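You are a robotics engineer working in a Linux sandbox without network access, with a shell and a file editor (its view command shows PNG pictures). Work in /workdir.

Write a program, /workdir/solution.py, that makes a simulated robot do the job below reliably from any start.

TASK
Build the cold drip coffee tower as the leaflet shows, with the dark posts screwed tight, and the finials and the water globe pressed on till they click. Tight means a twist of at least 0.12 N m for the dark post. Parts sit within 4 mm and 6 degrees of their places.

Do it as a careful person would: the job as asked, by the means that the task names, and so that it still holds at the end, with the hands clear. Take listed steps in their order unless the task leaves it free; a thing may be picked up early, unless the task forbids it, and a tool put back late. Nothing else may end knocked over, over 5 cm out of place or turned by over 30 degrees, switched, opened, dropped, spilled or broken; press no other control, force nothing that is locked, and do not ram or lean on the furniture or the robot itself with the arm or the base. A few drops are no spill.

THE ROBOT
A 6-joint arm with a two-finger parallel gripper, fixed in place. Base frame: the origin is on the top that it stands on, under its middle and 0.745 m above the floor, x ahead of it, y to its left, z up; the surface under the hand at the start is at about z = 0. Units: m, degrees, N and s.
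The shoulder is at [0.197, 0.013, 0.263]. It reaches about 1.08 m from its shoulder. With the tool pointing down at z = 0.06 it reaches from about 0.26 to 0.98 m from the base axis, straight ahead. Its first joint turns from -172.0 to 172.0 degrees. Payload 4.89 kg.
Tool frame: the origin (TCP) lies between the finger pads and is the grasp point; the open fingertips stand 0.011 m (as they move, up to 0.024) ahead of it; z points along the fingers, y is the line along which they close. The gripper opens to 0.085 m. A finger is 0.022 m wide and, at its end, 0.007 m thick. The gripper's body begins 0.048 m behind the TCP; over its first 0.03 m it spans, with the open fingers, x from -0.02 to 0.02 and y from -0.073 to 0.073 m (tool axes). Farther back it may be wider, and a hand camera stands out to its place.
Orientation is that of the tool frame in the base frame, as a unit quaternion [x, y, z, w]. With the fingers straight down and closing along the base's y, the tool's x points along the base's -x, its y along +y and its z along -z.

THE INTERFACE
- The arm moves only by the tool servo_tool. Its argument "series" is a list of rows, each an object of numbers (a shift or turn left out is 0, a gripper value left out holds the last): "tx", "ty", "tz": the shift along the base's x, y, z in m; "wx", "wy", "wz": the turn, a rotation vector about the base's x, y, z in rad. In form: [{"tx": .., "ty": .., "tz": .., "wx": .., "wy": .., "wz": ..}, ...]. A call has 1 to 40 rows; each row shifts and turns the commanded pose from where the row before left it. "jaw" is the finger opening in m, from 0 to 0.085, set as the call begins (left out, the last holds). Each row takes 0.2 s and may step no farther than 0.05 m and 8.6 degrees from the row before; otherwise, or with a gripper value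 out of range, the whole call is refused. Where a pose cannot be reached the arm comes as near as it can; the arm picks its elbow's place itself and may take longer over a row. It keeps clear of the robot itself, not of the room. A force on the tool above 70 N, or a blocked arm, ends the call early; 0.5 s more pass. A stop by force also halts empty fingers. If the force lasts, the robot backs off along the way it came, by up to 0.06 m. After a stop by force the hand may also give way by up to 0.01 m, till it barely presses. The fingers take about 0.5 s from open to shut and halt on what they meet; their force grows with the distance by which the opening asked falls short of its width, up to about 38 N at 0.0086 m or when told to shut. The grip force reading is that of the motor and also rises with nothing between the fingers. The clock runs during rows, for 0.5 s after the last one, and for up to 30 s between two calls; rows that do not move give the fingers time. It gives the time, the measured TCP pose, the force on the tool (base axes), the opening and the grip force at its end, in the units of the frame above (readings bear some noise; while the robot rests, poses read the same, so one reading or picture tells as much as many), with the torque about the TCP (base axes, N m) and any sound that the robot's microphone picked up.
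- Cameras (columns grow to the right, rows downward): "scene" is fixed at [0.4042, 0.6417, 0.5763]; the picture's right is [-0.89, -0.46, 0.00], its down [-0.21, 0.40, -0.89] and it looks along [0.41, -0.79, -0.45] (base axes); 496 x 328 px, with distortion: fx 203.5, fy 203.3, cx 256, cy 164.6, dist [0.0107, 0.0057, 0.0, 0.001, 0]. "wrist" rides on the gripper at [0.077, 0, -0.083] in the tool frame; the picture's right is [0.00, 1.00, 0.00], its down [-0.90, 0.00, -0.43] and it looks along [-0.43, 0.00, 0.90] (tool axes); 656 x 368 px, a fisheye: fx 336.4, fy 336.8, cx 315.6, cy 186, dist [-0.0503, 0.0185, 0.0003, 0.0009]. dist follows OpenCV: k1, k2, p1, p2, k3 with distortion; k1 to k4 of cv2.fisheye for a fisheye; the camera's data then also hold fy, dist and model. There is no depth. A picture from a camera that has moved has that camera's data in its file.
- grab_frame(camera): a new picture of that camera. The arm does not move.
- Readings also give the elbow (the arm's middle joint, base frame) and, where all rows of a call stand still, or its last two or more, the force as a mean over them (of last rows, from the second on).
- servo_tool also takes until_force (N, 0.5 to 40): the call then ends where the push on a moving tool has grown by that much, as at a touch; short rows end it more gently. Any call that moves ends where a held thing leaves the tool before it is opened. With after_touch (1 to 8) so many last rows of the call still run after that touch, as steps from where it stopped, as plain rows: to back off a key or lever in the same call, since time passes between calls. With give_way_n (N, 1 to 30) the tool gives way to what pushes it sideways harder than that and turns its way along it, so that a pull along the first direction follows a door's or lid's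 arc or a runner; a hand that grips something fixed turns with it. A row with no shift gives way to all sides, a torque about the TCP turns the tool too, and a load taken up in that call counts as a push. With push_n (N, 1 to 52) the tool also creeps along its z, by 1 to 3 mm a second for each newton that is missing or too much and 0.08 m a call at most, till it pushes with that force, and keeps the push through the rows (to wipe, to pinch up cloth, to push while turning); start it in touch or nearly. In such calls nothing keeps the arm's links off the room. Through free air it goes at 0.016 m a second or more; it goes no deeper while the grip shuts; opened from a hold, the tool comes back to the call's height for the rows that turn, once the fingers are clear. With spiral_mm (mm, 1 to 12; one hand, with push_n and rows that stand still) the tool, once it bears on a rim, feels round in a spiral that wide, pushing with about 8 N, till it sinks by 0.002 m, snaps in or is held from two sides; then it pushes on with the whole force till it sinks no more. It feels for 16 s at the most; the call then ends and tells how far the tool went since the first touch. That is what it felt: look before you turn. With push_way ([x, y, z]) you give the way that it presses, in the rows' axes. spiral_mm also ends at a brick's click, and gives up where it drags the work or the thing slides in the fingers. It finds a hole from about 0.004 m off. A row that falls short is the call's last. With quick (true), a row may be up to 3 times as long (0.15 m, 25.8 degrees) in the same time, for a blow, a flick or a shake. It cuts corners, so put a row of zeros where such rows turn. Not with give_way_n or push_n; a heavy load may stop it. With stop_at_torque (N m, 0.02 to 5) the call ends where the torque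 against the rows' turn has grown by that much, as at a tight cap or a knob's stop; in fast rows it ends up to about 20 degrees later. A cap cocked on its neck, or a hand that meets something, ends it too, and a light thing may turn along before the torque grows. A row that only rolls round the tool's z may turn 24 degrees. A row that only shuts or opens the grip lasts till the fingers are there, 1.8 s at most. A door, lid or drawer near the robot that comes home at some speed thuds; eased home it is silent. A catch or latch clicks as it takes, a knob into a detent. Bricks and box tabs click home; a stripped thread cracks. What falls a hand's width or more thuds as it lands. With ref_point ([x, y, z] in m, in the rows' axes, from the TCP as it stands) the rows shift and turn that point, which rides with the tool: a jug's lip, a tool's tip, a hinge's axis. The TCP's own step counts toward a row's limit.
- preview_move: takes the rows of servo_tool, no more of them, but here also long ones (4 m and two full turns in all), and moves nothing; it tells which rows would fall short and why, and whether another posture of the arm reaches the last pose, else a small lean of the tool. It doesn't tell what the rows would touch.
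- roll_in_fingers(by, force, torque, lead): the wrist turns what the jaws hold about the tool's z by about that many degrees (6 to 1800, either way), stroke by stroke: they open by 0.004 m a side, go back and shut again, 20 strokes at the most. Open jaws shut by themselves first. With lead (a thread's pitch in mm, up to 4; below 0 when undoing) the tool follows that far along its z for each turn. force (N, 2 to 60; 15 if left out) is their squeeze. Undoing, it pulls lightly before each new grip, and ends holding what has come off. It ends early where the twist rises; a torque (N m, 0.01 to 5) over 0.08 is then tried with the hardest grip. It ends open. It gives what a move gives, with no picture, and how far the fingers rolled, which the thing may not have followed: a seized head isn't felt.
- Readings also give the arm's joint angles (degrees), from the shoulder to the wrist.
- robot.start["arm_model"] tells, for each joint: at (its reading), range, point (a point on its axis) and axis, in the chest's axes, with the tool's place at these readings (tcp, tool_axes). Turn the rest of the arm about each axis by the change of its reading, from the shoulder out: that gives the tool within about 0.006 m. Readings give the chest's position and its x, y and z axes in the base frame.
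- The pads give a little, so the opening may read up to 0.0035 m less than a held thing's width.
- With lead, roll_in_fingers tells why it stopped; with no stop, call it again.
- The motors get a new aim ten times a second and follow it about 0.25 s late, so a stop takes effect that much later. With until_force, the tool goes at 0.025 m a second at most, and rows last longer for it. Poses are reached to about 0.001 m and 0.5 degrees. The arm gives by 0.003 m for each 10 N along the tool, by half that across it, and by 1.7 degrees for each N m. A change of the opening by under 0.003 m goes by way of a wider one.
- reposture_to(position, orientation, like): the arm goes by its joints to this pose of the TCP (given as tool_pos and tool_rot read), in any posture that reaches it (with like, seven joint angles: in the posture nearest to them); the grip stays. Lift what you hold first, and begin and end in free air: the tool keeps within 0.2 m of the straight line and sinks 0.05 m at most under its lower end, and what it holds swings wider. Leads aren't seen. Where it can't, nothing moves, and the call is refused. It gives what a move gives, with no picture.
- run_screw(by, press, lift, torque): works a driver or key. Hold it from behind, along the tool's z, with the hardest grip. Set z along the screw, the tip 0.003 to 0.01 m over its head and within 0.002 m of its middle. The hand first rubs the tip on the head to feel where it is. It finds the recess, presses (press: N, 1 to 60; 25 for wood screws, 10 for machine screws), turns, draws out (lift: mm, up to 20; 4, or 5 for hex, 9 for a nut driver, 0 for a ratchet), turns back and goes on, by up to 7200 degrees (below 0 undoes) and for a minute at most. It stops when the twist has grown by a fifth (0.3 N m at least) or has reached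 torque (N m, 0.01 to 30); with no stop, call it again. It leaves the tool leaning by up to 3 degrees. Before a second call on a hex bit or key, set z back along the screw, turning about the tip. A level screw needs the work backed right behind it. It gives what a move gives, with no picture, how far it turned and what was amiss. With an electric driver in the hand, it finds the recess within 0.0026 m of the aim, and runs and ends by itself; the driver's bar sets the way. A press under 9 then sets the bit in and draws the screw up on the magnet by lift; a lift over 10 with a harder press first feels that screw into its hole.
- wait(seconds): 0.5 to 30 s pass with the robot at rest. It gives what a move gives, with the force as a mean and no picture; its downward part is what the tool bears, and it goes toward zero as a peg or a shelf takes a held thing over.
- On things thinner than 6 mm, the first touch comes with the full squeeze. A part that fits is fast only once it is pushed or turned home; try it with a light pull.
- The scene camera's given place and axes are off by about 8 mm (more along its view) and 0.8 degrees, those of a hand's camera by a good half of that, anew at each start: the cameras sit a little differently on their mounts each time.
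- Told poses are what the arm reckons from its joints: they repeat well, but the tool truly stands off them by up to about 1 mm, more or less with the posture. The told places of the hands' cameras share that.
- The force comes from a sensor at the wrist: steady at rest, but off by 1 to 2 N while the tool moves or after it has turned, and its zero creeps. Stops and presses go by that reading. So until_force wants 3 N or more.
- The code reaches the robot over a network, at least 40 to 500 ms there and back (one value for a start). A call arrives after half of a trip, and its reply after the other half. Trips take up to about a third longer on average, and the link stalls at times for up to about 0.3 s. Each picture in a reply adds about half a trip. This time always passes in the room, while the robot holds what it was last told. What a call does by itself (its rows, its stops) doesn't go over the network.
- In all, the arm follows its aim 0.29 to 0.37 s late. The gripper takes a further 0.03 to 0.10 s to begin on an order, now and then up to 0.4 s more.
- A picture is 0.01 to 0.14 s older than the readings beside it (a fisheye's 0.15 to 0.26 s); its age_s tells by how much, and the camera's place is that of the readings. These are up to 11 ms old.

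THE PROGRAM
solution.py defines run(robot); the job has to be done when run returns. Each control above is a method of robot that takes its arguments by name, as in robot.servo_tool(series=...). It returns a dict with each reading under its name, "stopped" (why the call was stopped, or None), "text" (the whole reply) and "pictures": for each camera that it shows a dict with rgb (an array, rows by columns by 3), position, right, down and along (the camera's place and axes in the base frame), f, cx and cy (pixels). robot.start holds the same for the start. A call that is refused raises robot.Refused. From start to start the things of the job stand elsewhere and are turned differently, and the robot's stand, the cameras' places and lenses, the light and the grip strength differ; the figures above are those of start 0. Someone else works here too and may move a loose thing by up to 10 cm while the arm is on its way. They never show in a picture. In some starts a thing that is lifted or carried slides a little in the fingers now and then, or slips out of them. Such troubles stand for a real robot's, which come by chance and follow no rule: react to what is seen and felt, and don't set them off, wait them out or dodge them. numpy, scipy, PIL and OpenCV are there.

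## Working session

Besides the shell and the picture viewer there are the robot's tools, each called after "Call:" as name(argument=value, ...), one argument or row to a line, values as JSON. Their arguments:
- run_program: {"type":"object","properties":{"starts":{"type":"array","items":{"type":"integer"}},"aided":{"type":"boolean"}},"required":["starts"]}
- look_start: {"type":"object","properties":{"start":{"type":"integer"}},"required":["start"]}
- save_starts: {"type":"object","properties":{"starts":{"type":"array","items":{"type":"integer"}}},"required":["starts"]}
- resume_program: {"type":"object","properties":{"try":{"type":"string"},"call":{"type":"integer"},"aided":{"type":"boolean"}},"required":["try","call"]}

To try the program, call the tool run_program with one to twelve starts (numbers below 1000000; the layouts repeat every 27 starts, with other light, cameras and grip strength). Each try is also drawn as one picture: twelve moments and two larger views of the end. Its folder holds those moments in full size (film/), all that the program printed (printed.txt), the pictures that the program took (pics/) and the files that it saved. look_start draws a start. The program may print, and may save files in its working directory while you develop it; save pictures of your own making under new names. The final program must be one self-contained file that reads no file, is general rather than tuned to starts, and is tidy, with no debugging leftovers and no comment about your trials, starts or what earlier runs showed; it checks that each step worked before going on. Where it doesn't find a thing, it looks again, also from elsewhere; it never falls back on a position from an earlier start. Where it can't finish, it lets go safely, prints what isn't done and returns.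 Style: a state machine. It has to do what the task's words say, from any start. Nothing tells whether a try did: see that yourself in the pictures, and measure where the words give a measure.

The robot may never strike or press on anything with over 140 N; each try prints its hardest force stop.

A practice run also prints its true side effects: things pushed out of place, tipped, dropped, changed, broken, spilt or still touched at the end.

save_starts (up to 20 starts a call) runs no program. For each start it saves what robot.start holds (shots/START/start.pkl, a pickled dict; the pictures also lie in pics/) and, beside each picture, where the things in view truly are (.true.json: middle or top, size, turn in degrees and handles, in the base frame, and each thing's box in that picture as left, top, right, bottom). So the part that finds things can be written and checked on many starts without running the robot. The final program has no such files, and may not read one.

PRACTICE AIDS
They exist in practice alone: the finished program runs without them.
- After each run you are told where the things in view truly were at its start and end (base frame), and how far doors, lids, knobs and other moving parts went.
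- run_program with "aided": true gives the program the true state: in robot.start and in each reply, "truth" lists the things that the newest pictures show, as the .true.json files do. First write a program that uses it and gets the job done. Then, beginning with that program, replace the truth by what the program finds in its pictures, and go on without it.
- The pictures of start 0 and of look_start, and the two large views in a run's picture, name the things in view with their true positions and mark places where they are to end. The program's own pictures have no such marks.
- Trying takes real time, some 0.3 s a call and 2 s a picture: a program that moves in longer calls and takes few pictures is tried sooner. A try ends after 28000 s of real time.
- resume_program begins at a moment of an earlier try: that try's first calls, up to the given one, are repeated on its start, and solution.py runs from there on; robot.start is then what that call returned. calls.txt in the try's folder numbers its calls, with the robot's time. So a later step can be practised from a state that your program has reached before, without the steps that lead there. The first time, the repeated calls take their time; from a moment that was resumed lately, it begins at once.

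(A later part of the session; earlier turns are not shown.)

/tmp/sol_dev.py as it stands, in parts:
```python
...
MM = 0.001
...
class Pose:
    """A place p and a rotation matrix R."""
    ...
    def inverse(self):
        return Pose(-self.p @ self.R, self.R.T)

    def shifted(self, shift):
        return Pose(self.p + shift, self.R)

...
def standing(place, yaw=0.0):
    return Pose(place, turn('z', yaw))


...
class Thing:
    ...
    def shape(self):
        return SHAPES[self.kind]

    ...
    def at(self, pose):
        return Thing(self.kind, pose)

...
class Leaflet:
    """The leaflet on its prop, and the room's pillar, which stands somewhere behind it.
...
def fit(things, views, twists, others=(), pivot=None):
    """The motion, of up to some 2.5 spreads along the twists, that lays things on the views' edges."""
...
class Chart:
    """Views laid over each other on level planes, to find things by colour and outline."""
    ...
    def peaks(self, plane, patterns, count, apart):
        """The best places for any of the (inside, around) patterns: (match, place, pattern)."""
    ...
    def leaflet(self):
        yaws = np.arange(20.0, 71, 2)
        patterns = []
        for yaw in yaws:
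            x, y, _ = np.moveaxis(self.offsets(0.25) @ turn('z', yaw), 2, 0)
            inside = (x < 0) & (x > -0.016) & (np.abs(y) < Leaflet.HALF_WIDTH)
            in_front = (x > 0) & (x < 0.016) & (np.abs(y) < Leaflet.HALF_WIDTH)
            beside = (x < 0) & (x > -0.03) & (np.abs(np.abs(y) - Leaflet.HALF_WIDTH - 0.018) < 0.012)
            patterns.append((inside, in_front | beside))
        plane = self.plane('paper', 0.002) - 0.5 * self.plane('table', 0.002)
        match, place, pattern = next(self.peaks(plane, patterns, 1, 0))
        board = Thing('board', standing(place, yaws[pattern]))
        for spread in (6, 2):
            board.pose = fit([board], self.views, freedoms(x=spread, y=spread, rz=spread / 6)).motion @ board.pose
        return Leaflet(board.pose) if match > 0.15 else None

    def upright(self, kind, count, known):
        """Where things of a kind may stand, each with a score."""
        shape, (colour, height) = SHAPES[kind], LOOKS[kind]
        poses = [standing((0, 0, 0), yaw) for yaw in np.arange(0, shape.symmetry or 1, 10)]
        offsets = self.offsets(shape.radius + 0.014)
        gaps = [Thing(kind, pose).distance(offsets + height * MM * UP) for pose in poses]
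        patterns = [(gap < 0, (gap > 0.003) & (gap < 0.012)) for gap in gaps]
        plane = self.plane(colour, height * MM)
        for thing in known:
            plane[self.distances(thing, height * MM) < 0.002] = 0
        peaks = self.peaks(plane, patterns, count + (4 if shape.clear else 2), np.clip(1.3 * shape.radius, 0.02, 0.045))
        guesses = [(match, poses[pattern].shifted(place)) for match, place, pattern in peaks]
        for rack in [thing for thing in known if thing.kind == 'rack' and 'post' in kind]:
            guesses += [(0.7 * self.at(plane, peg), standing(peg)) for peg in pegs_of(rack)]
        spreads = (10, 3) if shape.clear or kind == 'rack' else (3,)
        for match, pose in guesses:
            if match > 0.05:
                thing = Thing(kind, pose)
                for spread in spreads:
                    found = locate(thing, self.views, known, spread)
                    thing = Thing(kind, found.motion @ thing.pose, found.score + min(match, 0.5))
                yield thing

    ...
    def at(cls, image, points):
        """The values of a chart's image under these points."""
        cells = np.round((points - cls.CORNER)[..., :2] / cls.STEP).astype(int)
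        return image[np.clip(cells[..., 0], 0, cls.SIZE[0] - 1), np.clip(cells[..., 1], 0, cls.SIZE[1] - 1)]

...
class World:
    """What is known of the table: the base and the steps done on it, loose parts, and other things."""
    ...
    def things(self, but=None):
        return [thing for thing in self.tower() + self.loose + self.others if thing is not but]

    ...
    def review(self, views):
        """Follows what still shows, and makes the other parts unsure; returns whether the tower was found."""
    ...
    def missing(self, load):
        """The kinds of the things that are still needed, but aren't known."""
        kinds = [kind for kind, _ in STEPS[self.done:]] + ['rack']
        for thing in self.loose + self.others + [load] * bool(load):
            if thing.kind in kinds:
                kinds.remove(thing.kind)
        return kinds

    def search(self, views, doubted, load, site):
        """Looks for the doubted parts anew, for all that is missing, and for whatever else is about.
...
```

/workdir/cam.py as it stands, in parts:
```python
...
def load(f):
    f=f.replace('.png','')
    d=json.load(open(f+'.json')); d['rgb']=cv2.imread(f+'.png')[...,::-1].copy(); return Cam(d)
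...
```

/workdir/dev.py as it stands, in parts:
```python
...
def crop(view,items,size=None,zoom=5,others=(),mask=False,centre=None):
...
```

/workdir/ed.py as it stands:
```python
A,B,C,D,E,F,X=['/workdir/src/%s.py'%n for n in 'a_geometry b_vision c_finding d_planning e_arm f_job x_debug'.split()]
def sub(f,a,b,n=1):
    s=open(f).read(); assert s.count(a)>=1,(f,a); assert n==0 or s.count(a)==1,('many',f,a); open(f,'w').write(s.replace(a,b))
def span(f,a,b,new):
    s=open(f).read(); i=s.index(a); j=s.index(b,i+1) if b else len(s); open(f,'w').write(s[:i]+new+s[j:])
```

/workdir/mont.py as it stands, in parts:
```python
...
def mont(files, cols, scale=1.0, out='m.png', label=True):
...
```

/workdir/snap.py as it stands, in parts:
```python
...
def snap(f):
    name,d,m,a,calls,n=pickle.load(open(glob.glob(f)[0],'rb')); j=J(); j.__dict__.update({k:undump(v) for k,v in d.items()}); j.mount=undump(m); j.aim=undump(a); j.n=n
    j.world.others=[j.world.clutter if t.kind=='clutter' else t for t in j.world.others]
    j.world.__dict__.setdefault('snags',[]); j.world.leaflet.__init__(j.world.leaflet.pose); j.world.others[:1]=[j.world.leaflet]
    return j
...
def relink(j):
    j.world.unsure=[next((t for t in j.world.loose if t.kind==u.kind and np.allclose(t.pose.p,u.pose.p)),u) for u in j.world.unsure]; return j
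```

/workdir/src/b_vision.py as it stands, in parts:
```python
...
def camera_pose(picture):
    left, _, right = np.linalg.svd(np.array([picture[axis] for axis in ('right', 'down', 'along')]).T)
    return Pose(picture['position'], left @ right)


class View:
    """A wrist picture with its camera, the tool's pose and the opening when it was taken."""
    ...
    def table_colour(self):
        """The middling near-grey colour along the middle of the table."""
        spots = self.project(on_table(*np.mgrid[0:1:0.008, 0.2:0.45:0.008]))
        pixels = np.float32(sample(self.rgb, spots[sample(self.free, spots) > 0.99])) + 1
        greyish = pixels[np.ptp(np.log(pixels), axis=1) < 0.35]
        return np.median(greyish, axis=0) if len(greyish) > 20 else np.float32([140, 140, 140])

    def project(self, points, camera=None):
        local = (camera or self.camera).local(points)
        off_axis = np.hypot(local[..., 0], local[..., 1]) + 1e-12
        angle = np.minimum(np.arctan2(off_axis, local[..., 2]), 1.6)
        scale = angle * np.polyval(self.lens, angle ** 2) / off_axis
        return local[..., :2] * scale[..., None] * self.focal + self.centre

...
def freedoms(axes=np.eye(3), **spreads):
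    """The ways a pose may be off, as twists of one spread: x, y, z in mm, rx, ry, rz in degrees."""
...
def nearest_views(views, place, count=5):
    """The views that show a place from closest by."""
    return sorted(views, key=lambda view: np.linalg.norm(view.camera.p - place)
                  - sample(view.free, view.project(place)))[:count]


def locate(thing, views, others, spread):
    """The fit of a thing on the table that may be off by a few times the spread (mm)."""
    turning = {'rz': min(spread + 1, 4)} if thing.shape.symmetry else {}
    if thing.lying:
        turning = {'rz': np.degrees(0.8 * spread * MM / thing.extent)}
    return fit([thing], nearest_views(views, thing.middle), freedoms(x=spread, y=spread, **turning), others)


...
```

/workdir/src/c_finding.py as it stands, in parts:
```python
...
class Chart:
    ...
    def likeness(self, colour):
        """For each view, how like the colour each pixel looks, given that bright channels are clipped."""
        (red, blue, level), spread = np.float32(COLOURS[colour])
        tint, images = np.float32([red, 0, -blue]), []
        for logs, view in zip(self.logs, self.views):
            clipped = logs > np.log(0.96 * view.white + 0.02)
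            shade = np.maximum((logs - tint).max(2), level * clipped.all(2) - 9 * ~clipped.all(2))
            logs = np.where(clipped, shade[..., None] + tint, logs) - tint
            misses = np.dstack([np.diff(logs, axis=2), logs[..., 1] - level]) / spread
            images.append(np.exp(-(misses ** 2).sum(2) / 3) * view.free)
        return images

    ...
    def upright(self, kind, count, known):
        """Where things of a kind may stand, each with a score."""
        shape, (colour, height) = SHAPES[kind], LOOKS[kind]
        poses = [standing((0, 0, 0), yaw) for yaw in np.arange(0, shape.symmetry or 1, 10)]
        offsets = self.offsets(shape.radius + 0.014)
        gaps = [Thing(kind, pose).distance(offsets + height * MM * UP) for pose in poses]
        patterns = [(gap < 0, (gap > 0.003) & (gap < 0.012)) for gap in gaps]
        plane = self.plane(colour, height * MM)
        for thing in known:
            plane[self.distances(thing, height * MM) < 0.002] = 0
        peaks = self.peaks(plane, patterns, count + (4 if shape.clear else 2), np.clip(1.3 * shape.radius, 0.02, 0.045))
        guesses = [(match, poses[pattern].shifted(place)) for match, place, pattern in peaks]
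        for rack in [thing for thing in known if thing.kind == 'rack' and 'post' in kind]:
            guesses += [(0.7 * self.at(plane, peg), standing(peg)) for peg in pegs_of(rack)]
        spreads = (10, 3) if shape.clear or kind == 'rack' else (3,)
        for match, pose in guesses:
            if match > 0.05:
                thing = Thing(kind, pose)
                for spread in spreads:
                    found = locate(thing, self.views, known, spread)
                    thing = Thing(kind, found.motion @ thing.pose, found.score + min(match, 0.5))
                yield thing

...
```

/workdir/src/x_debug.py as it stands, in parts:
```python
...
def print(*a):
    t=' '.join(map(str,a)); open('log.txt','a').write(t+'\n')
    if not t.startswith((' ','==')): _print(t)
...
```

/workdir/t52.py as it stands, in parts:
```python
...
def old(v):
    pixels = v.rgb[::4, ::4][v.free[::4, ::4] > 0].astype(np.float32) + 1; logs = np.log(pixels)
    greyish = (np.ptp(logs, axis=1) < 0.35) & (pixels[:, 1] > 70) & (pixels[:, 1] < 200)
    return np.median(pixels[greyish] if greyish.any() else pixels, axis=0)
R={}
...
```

```bash
cd /workdir && python - <<'E'
from ed import *
span(C,"        match, place, pattern = next(self.peaks(plane, patterns, 1, 0))","    def upright(self","""        boards = []
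        for match, place, pattern in self.peaks(plane, patterns, 4, 0.06):
            board = Thing('board', standing(place, yaws[pattern]))
            for spread in (8, 2):
                found = fit([board], self.views, freedoms(x=spread, y=spread, rz=spread / 6))
                board = Thing('board', found.motion @ board.pose, found.score + min(match, 0.3))
            boards.append(board)
        board = max(boards, key=lambda board: board.score)
        self.dbg = [(round(b.score,2),b.pose.p[:2].round(2).tolist()) for b in boards]
        return Leaflet(board.pose) if board.score > 0.5 else None

""")
E
cat > t53.py <<'E'
# first chart under other exposures: t53.py level dirs
from snap import *
from vw import lv,rundir
import vw
def relit(d,n,level,corr):
    x=pickle.load(open('%s/v%03d.pkl'%(d,n),'rb')); pic=x['pic']; pic['rgb']=cv2.imdecode(x['png'],1)
    mk=lambda: View(pic,x['width'],corr,Pose(*x['tool']).inverse()@camera_pose(pic))
    if level:
        g=level*(1+.04*(n-3))/mk().table_colour()[1]; pic['rgb']=np.uint8(np.clip(pic['rgb']*float(g)+.5,0,255))
    return mk()
def check(d,level):
    j=relink(snap(sorted(glob.glob(d+'/s*INSPECT.pkl'))[0])); old=j.world
    if d.endswith('112'): level=0
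    c=Chart([relit(d,n,level,Pose()) for n in range(1,6)]); lf=c.leaflet()
    b=max(c.upright('base',1,[]),key=lambda t:t.score,default=None)
    V=[relit(d,n,level,j.mount) for n in range(1,6)]
    w=World(); w.leaflet=Chart(V).leaflet() or lf or old.leaflet; w.others=[w.leaflet]; w.base=old.base
    w.review(V); w.search(V,[],None,None)
    bad=[(t.kind,round(float(t.score),2),t.pose.p[:2].round(3).tolist()) for t in w.loose if min([np.linalg.norm(t.pose.p-o.pose.p) for o in old.loose if o.kind==t.kind]+[9])>.004]
    usable=(w.ground>.02).sum()/max((old.ground>.02).sum(),1); clut=(w.clutter.gaps==0).sum()/max((old.clutter.gaps==0).sum(),1)
    print(d[-3:],level,'leaf',lf and '%.0f'%(np.linalg.norm(w.leaflet.pose.p-old.leaflet.pose.p)*1000),[s for s,p in getattr(c,'dbg',[])],'base %.2f'%(b.score if b else 0),'miss',w.missing(None),'bad',bad,'low',[(t.kind,round(float(t.score),2)) for t in w.loose if t.score<.85],'gr %.2f cl %.2f'%(usable,clut),flush=True)
    return w,V
if __name__=='__main__':
    for d in sys.argv[2:]: check(d,int(sys.argv[1]))
E
(python t53.py 0 runs/030_start11[2-7] runs/029_start10[0-3] > o1.txt 2>&1 &  python t53.py 215 runs/030_start11[3-7] runs/029_start10[0-4] > o2.txt 2>&1; wait); cat o1.txt o2.txt
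```

```text
Traceback (most recent call last):
  File "/workdir/t53.py", line 24, in <module>
    for d in sys.argv[2:]: check(d,int(sys.argv[1]))
                           ~~~~~^^^^^^^^^^^^^^^^^^^^
  File "/workdir/t53.py", line 18, in check
    w.review(V); w.search(V,[],None,None)
                 ~~~~~~~~^^^^^^^^^^^^^^^^
  File "/tmp/sol_dev.py", line 1358, in search
    self.ground, self.clutter = chart.ground(self.things())
                                ~~~~~~~~~~~~^^^^^^^^^^^^^^^
  File "/tmp/sol_dev.py", line 874, in ground
    usable = cv2.medianBlur(likeness.max(0), 5) > 0.5
             ~~~~~~~~~~~~~~^^^^^^^^^^^^^^^^^^^^
cv2.error: OpenCV(4.12.0) /io/opencv/modules/imgproc/src/median_blur.simd.hpp:887: error: (-210:Unsupported format or combination of formats)  in function 'medianBlur'

Traceback (most recent call last):
  File "/workdir/t53.py", line 24, in <module>
    for d in sys.argv[2:]: check(d,int(sys.argv[1]))
                           ~~~~~^^^^^^^^^^^^^^^^^^^^
  File "/workdir/t53.py", line 18, in check
    w.review(V); w.search(V,[],None,None)
                 ~~~~~~~~^^^^^^^^^^^^^^^^
  File "/tmp/sol_dev.py", line 1358, in search
    self.ground, self.clutter = chart.ground(self.things())
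                                ~~~~~~~~~~~~^^^^^^^^^^^^^^^
  File "/tmp/sol_dev.py", line 874, in ground
    usable = cv2.medianBlur(likeness.max(0), 5) > 0.5
             ~~~~~~~~~~~~~~^^^^^^^^^^^^^^^^^^^^
cv2.error: OpenCV(4.12.0) /io/opencv/modules/imgproc/src/median_blur.simd.hpp:887: error: (-210:Unsupported format or combination of formats)  in function 'medianBlur'
```

```bash
cd /workdir && python - <<'E'
from ed import *
sub(C,"""            shade = np.maximum((logs - tint).max(2), level * clipped.all(2) - 9 * ~clipped.all(2))
            logs = np.where(clipped, shade[..., None] + tint, logs) - tint
            misses = np.dstack([np.diff(logs, axis=2), logs[..., 1] - level]) / spread
""","""            shades = logs - tint
            shades[clipped.all(2)] = np.maximum(shades[clipped.all(2)], level)
            shades = np.where(clipped, shades.max(2, keepdims=True), shades)
            misses = np.dstack([np.diff(shades, axis=2), shades[..., 1] - level]) / spread
""")
E
(python t53.py 0 runs/030_start11[2-7] runs/029_start10[0-3] > o1.txt 2>&1 &  python t53.py 215 runs/030_start11[3-7] runs/029_start10[0-4] > o2.txt 2>&1; wait); cat o1.txt o2.txt
```

```text
112 0 leaf 664 [1.0, 0.68, 0.7, 0.68] base 1.20 miss [] bad [('valve plate', 1.33, [0.998, -0.372]), ('glass', 1.15, [0.33, 0.103]), ('globe', 1.11, [0.399, -0.038]), ('carafe', 1.02, [0.487, -0.114]), ('filter', 1.02, [0.452, 0.176]), ('pale post', 0.93, [0.728, -0.327])] low [] gr 1.37 cl 0.97
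113 0 leaf 0 [1.14, 0.74, 0.77, 0.66] base 1.30 miss [] bad [] low [] gr 1.00 cl 0.99
114 0 leaf 0 [1.14, 0.83, 0.71, 0.69] base 1.27 miss [] bad [] low [] gr 1.00 cl 1.01
115 0 leaf 0 [1.05, 0.8, 0.61, 0.75] base 1.29 miss [] bad [] low [] gr 1.00 cl 0.98
116 0 leaf 0 [1.18, 0.77, 0.74, 0.79] base 1.25 miss [] bad [] low [] gr 1.00 cl 1.01
117 0 leaf 0 [0.77, 1.13, 0.81, 0.78] base 1.29 miss [] bad [] low [] gr 1.00 cl 0.98
100 0 leaf 0 [1.04, 0.65, 0.76, 0.64] base 1.22 miss [] bad [] low [] gr 1.00 cl 0.98
101 0 leaf 0 [1.12, 0.86, 0.76, 0.83] base 1.28 miss [] bad [] low [] gr 1.00 cl 0.97
102 0 leaf 0 [1.1, 0.75, 0.68, 0.77] base 1.29 miss [] bad [] low [] gr 1.01 cl 0.99
103 0 leaf 0 [1.0, 0.75, 0.72, 0.66] base 1.24 miss [] bad [] low [] gr 1.00 cl 1.02
113 215 leaf 1 [1.05, 0.72, 0.67, 0.66] base 1.30 miss [] bad [] low [] gr 1.03 cl 0.59
114 215 leaf 1 [1.07, 0.72, 0.71, 0.67] base 1.27 miss [] bad [] low [] gr 1.02 cl 0.73
115 215 leaf 0 [0.99, 0.78, 0.62, 0.74] base 1.28 miss ['glass'] bad [] low [] gr 1.01 cl 0.90
116 215 leaf 0 [1.09, 0.73, 0.76, 0.68] base 1.24 miss ['glass'] bad [] low [] gr 1.02 cl 0.71
117 215 leaf 0 [1.05, 0.76, 0.71, 0.69] base 1.29 miss [] bad [] low [] gr 1.03 cl 0.58
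100 215 leaf 0 [0.94, 0.67, 0.75, 0.63] base 1.22 miss [] bad [] low [] gr 1.02 cl 0.60
101 215 leaf 0 [1.05, 0.87, 0.76, 0.81] base 1.27 miss ['glass'] bad [] low [] gr 1.01 cl 0.70
102 215 leaf 0 [1.03, 0.73, 0.63, 0.73] base 1.29 miss [] bad [] low [] gr 1.03 cl 0.54
103 215 leaf 0 [0.92, 0.74, 0.71, 0.67] base 1.23 miss [] bad [] low [] gr 1.03 cl 0.66
104 215 leaf 62 [0.68, 0.89, 0.69, 0.63] base 1.22 miss [] bad [] low [] gr 1.03 cl 0.70
```

```bash
cd /workdir && sed -i 's/self.peaks(plane, patterns, 4, 0.06)/self.peaks(plane, patterns, 10, 0.03)/' src/c_finding.py && cat > t54.py <<'E'
from t53 import *
from vw import overlay
ims=[]
for d in ('runs/030_start115','runs/030_start116','runs/029_start101','runs/029_start104'):
    w,V=check(d,215); old=relink(snap(sorted(glob.glob(d+'/s*INSPECT.pkl'))[0])).world
    g=[t for t in old.loose if t.kind=='glass'][0]; c=Chart(V); known=[t for t in w.things() if t.kind in('base','studs','leaflet','rack','block') or 'plate' in t.kind]
    print('  true fit %.2f'%locate(g,V,known,2).score,[(round(float(t.score),2),int(np.linalg.norm(t.pose.p-g.pose.p)*1000)) for t in c.upright('glass',1,known)])
    for v in nearest_views(V,g.middle,3): ims.append(crop(v,[],120,2.2,centre=v.project(g.middle)))
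mont(ims,6,1,'pics/m1.png')
E
python t54.py
```

```text
115 215 leaf 0 [0.99, 0.78, 0.79, 0.9, 0.59, 0.74, 0.78, 0.72, 0.64, 0.6] base 1.28 miss ['glass'] bad [] low [] gr 1.01 cl 0.90
  true fit 0.77 [(0.53, 536), (0.64, 1127), (0.57, 514), (0.65, 472), (0.72, 215)]
116 215 leaf 0 [1.09, 0.86, 0.73, 0.69, 0.81, 0.71, 0.68, 0.78, 0.7, 0.75] base 1.24 miss ['glass'] bad [] low [] gr 1.02 cl 0.71
  true fit 0.74 [(0.63, 469), (0.49, 413), (0.76, 362), (0.48, 595), (0.56, 535)]
101 215 leaf 0 [1.05, 0.89, 0.99, 0.88, 0.77, 0.81, 0.81, 0.71, 0.81, 0.63] base 1.27 miss ['glass'] bad [] low [] gr 1.01 cl 0.70
  true fit 0.75 [(0.65, 368), (0.69, 351), (0.67, 400), (0.91, 447), (0.62, 232)]
104 215 leaf 62 [0.68, 0.89, 0.67, 0.69, 0.68, 0.64, 0.63, 0.62, 0.57, 0.79] base 1.22 miss [] bad [] low [] gr 1.03 cl 0.70
  true fit 0.70 [(0.71, 500), (0.6, 1066), (0.6, 455), (0.58, 494), (1.06, 0)]
```

View /workdir/pics/m1.png

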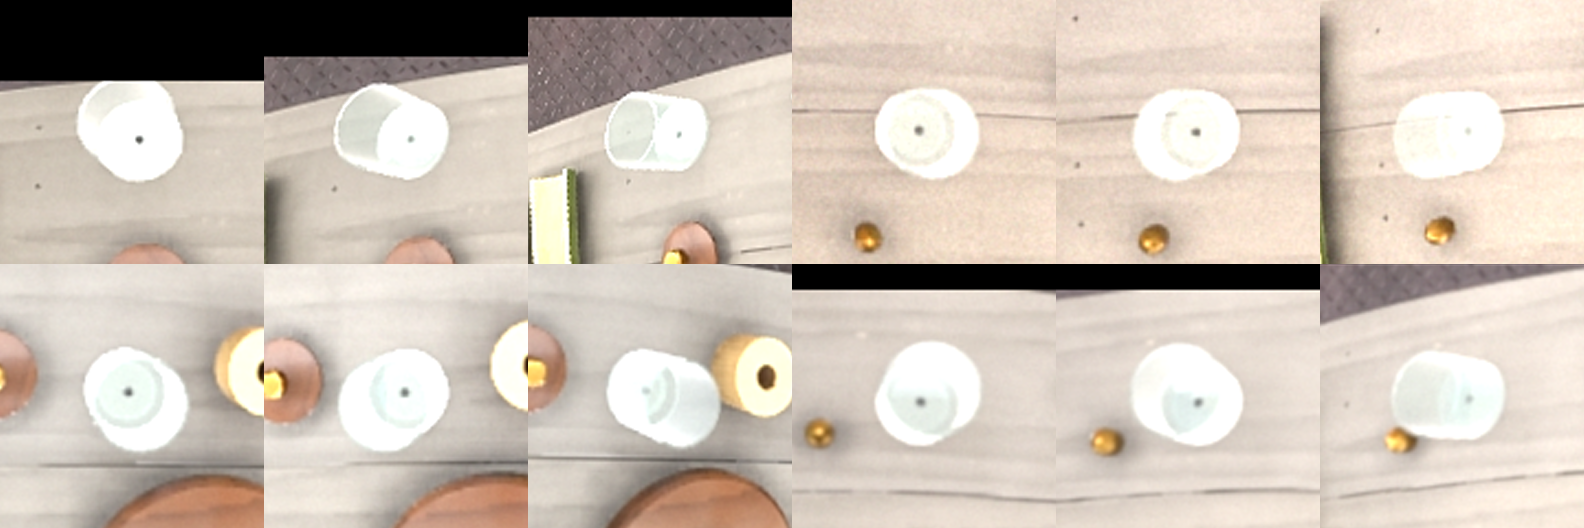

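```bash
cd /workdir && python - <<'E'
from ed import *
span(C,"        boards = []\n","    def upright(self","""        boards = [self.lay_board(standing(place, yaws[pattern])) for _, place, pattern in self.peaks(plane, patterns, 5, 0.06)]
        board = max(boards, key=lambda board: board.score)
        self.dbg = [(round(b.score,2),b.pose.p[:2].round(2).tolist()) for b in boards]
        return Leaflet(board.pose) if board.score > 0.6 else None

    def lay_board(self, pose):
        \"\"\"The leaflet's face on the edges near a pose, which may be far off along its foot.\"\"\"
        board = Thing('board', pose)
        for spread in (8, 4, 2):
            shifts = np.outer(np.arange(-3, 3, 0.1) * spread ** 2 * MM, board.pose.R[:, 1])
            board = max((board.at(board.pose.shifted(shift)) for shift in shifts),
                        key=lambda slid: sum(view.match(slid, view.soft_edges) for view in self.views))
            found = fit([board], self.views, freedoms(x=spread, y=spread, rz=spread / 6))
            board = Thing('board', found.motion @ board.pose, found.score)
        return board

""")
sub(C,"count + (4 if shape.clear else 2), np.clip(1.3 * shape.radius, 0.02, 0.045))","count + 3 + 8 * shape.clear, np.clip(1.3 * shape.radius, 0.02, 0.045))")
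E
time (python t53.py 0 runs/030_start1* runs/029_start10[0-3] > o1.txt 2>&1 &  python t53.py 215 runs/030_start11[3-9] runs/029_start10[0-8] > o2.txt 2>&1; wait); cat o1.txt o2.txt | cut -c1-220 | sed 's/bad \[\] low \[\] //; s/miss \[\] //'
```

```text
112 0 leaf 664 [0.7, 0.7, 0.7, 0.7, 0.7] base 1.20 bad [('valve plate', 1.33, [0.998, -0.372]), ('glass', 1.15, [0.33, 0.103]), ('globe', 1.11, [0.399, -0.038]), ('carafe', 1.02, [0.487, -0.114]), ('filter', 1.02
113 0 leaf 0 [0.84, 0.84, 0.84, 0.84, 0.84] base 1.30 gr 1.00 cl 0.99
114 0 leaf 0 [0.84, 0.84, 0.84, 0.84, 0.84] base 1.27 gr 1.00 cl 1.01
115 0 leaf 0 [0.75, 0.75, 0.75, 0.75, 0.75] base 1.29 gr 1.00 cl 0.98
116 0 leaf 0 [0.88, 0.88, 0.88, 0.88, 0.88] base 1.25 gr 1.00 cl 1.01
117 0 leaf 0 [0.83, 0.83, 0.83, 0.83, 0.83] base 1.29 gr 1.00 cl 0.98
118 0 leaf None [0.59, 0.59, 0.59, 0.59, 0.59] base 1.13 gr 1.00 cl 0.99
119 0 leaf 0 [0.64, 0.66, 0.67, 0.67, 0.67] base 1.17 gr 1.00 cl 0.98
120 0 leaf 0 [0.75, 0.75, 0.75, 0.75, 0.75] base 1.25 gr 1.00 cl 0.99
121 0 leaf 0 [0.85, 0.85, 0.85, 0.85, 0.85] base 1.31 gr 1.00 cl 0.99
122 0 leaf 0 [0.78, 0.78, 0.78, 0.78, 0.78] base 1.29 gr 1.01 cl 0.98
123 0 leaf 0 [0.79, 0.79, 0.79, 0.79, 0.79] base 1.26 gr 1.01 cl 0.98
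100 0 leaf 0 [0.74, 0.74, 0.74, 0.74, 0.74] base 1.22 gr 1.00 cl 0.98
101 0 leaf 0 [0.82, 0.82, 0.82, 0.82, 0.82] base 1.28 gr 1.00 cl 0.97
102 0 leaf 0 [0.8, 0.8, 0.8, 0.8, 0.8] base 1.29 gr 1.01 cl 0.99
103 0 leaf 0 [0.7, 0.7, 0.7, 0.7, 0.7] base 1.24 gr 1.00 cl 1.02
113 215 leaf 0 [0.75, 0.75, 0.75, 0.75, 0.75] base 1.30 gr 1.03 cl 0.59
114 215 leaf 0 [0.77, 0.77, 0.77, 0.77, 0.77] base 1.27 gr 1.02 cl 0.73
115 215 leaf 0 [0.69, 0.69, 0.69, 0.69, 0.69] base 1.28 gr 1.01 cl 0.90
116 215 leaf 0 [0.79, 0.79, 0.79, 0.79, 0.79] base 1.24 gr 1.02 cl 0.71
117 215 leaf 0 [0.75, 0.75, 0.75, 0.75, 0.75] base 1.29 gr 1.03 cl 0.58
118 215 leaf None [0.55, 0.55, 0.55, 0.55, 0.56] base 1.13 gr 1.01 cl 0.73
119 215 leaf None [0.57, 0.58, 0.57, 0.57, 0.57] base 1.16 bad [('glass', 0.78, [0.418, -0.203])] low [('glass', 0.78)] gr 1.03 cl 0.49
100 215 leaf 0 [0.64, 0.64, 0.64, 0.65, 0.64] base 1.22 gr 1.02 cl 0.60
101 215 leaf 0 [0.75, 0.76, 0.75, 0.76, 0.75] base 1.27 gr 1.01 cl 0.70
102 215 leaf 0 [0.73, 0.73, 0.73, 0.73, 0.73] base 1.29 gr 1.03 cl 0.54
103 215 leaf 0 [0.62, 0.62, 0.62, 0.62, 0.62] base 1.23 gr 1.03 cl 0.66
104 215 leaf 62 [0.6, 0.6, 0.6, 0.6, 0.6] base 1.22 gr 1.03 cl 0.70
105 215 leaf 1 [0.7, 0.7, 0.7, 0.7, 0.7] base 1.29 miss ['glass'] gr 1.03 cl 0.60
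106 215 leaf 0 [0.77, 0.77, 0.77, 0.77, 0.77] base 1.23 gr 1.03 cl 0.67
107 215 leaf None [0.58, 0.58, 0.57, 0.58, 0.58] base 1.26 gr 1.04 cl 0.45
108 215 leaf 0 [0.64, 0.64, 0.64, 0.64, 0.64] base 1.21 gr 1.01 cl 0.76
real	4m42.128s
user	9m8.969s
sys	0m6.349s
```

```bash
cd /workdir && ls && wc -l src/*
```

```text
ba0.py
build.sh
cal0.npy
cals.pkl
cam.py
dev.py
drop.py
e1.py
e2.py
e3.py
e4.py
e5.py
e6.py
ed.py
keep
kin.py
lay.py
lays.py
lib0.py
lib1.py
mk.sh
mont.py
o1.txt
o2.txt
ortho0.py
pics
pk.py
prof.py
reach.py
resume.sh
room.py
runs
shots
sm.py
snap.py
solution.py
src
start0
t1.py
t10.py
t11.py
t12.py
t13.py
t14.py
t15.py
t16.py
t17.py
t18.py
t19.py
t2.py
t20.py
t21.py
t22.py
t23.py
t24.py
t25.py
t26.py
t27.py
t28.py
t29.py
t3.py
t30.py
t31.py
t32.py
t33.py
t34.py
t35.py
t36.py
t37.py
t38.py
t39.py
t4.py
t40.py
t41.py
t42.py
t43.py
t44.py
t45.py
t46.py
t47.py
t48.py
t49.py
t5.py
t50.py
t51.py
t52.py
t53.py
t54.py
t6.py
t7.py
t8.py
t9.py
tl.py
tp.py
truth.py
tune.py
unused.py
vw.py
   351 src/a_geometry.py
   285 src/b_vision.py
   269 src/c_finding.py
   638 src/d_planning.py
    95 src/e_arm.py
   427 src/f_job.py
   121 src/x_debug.py
  2186 total
```

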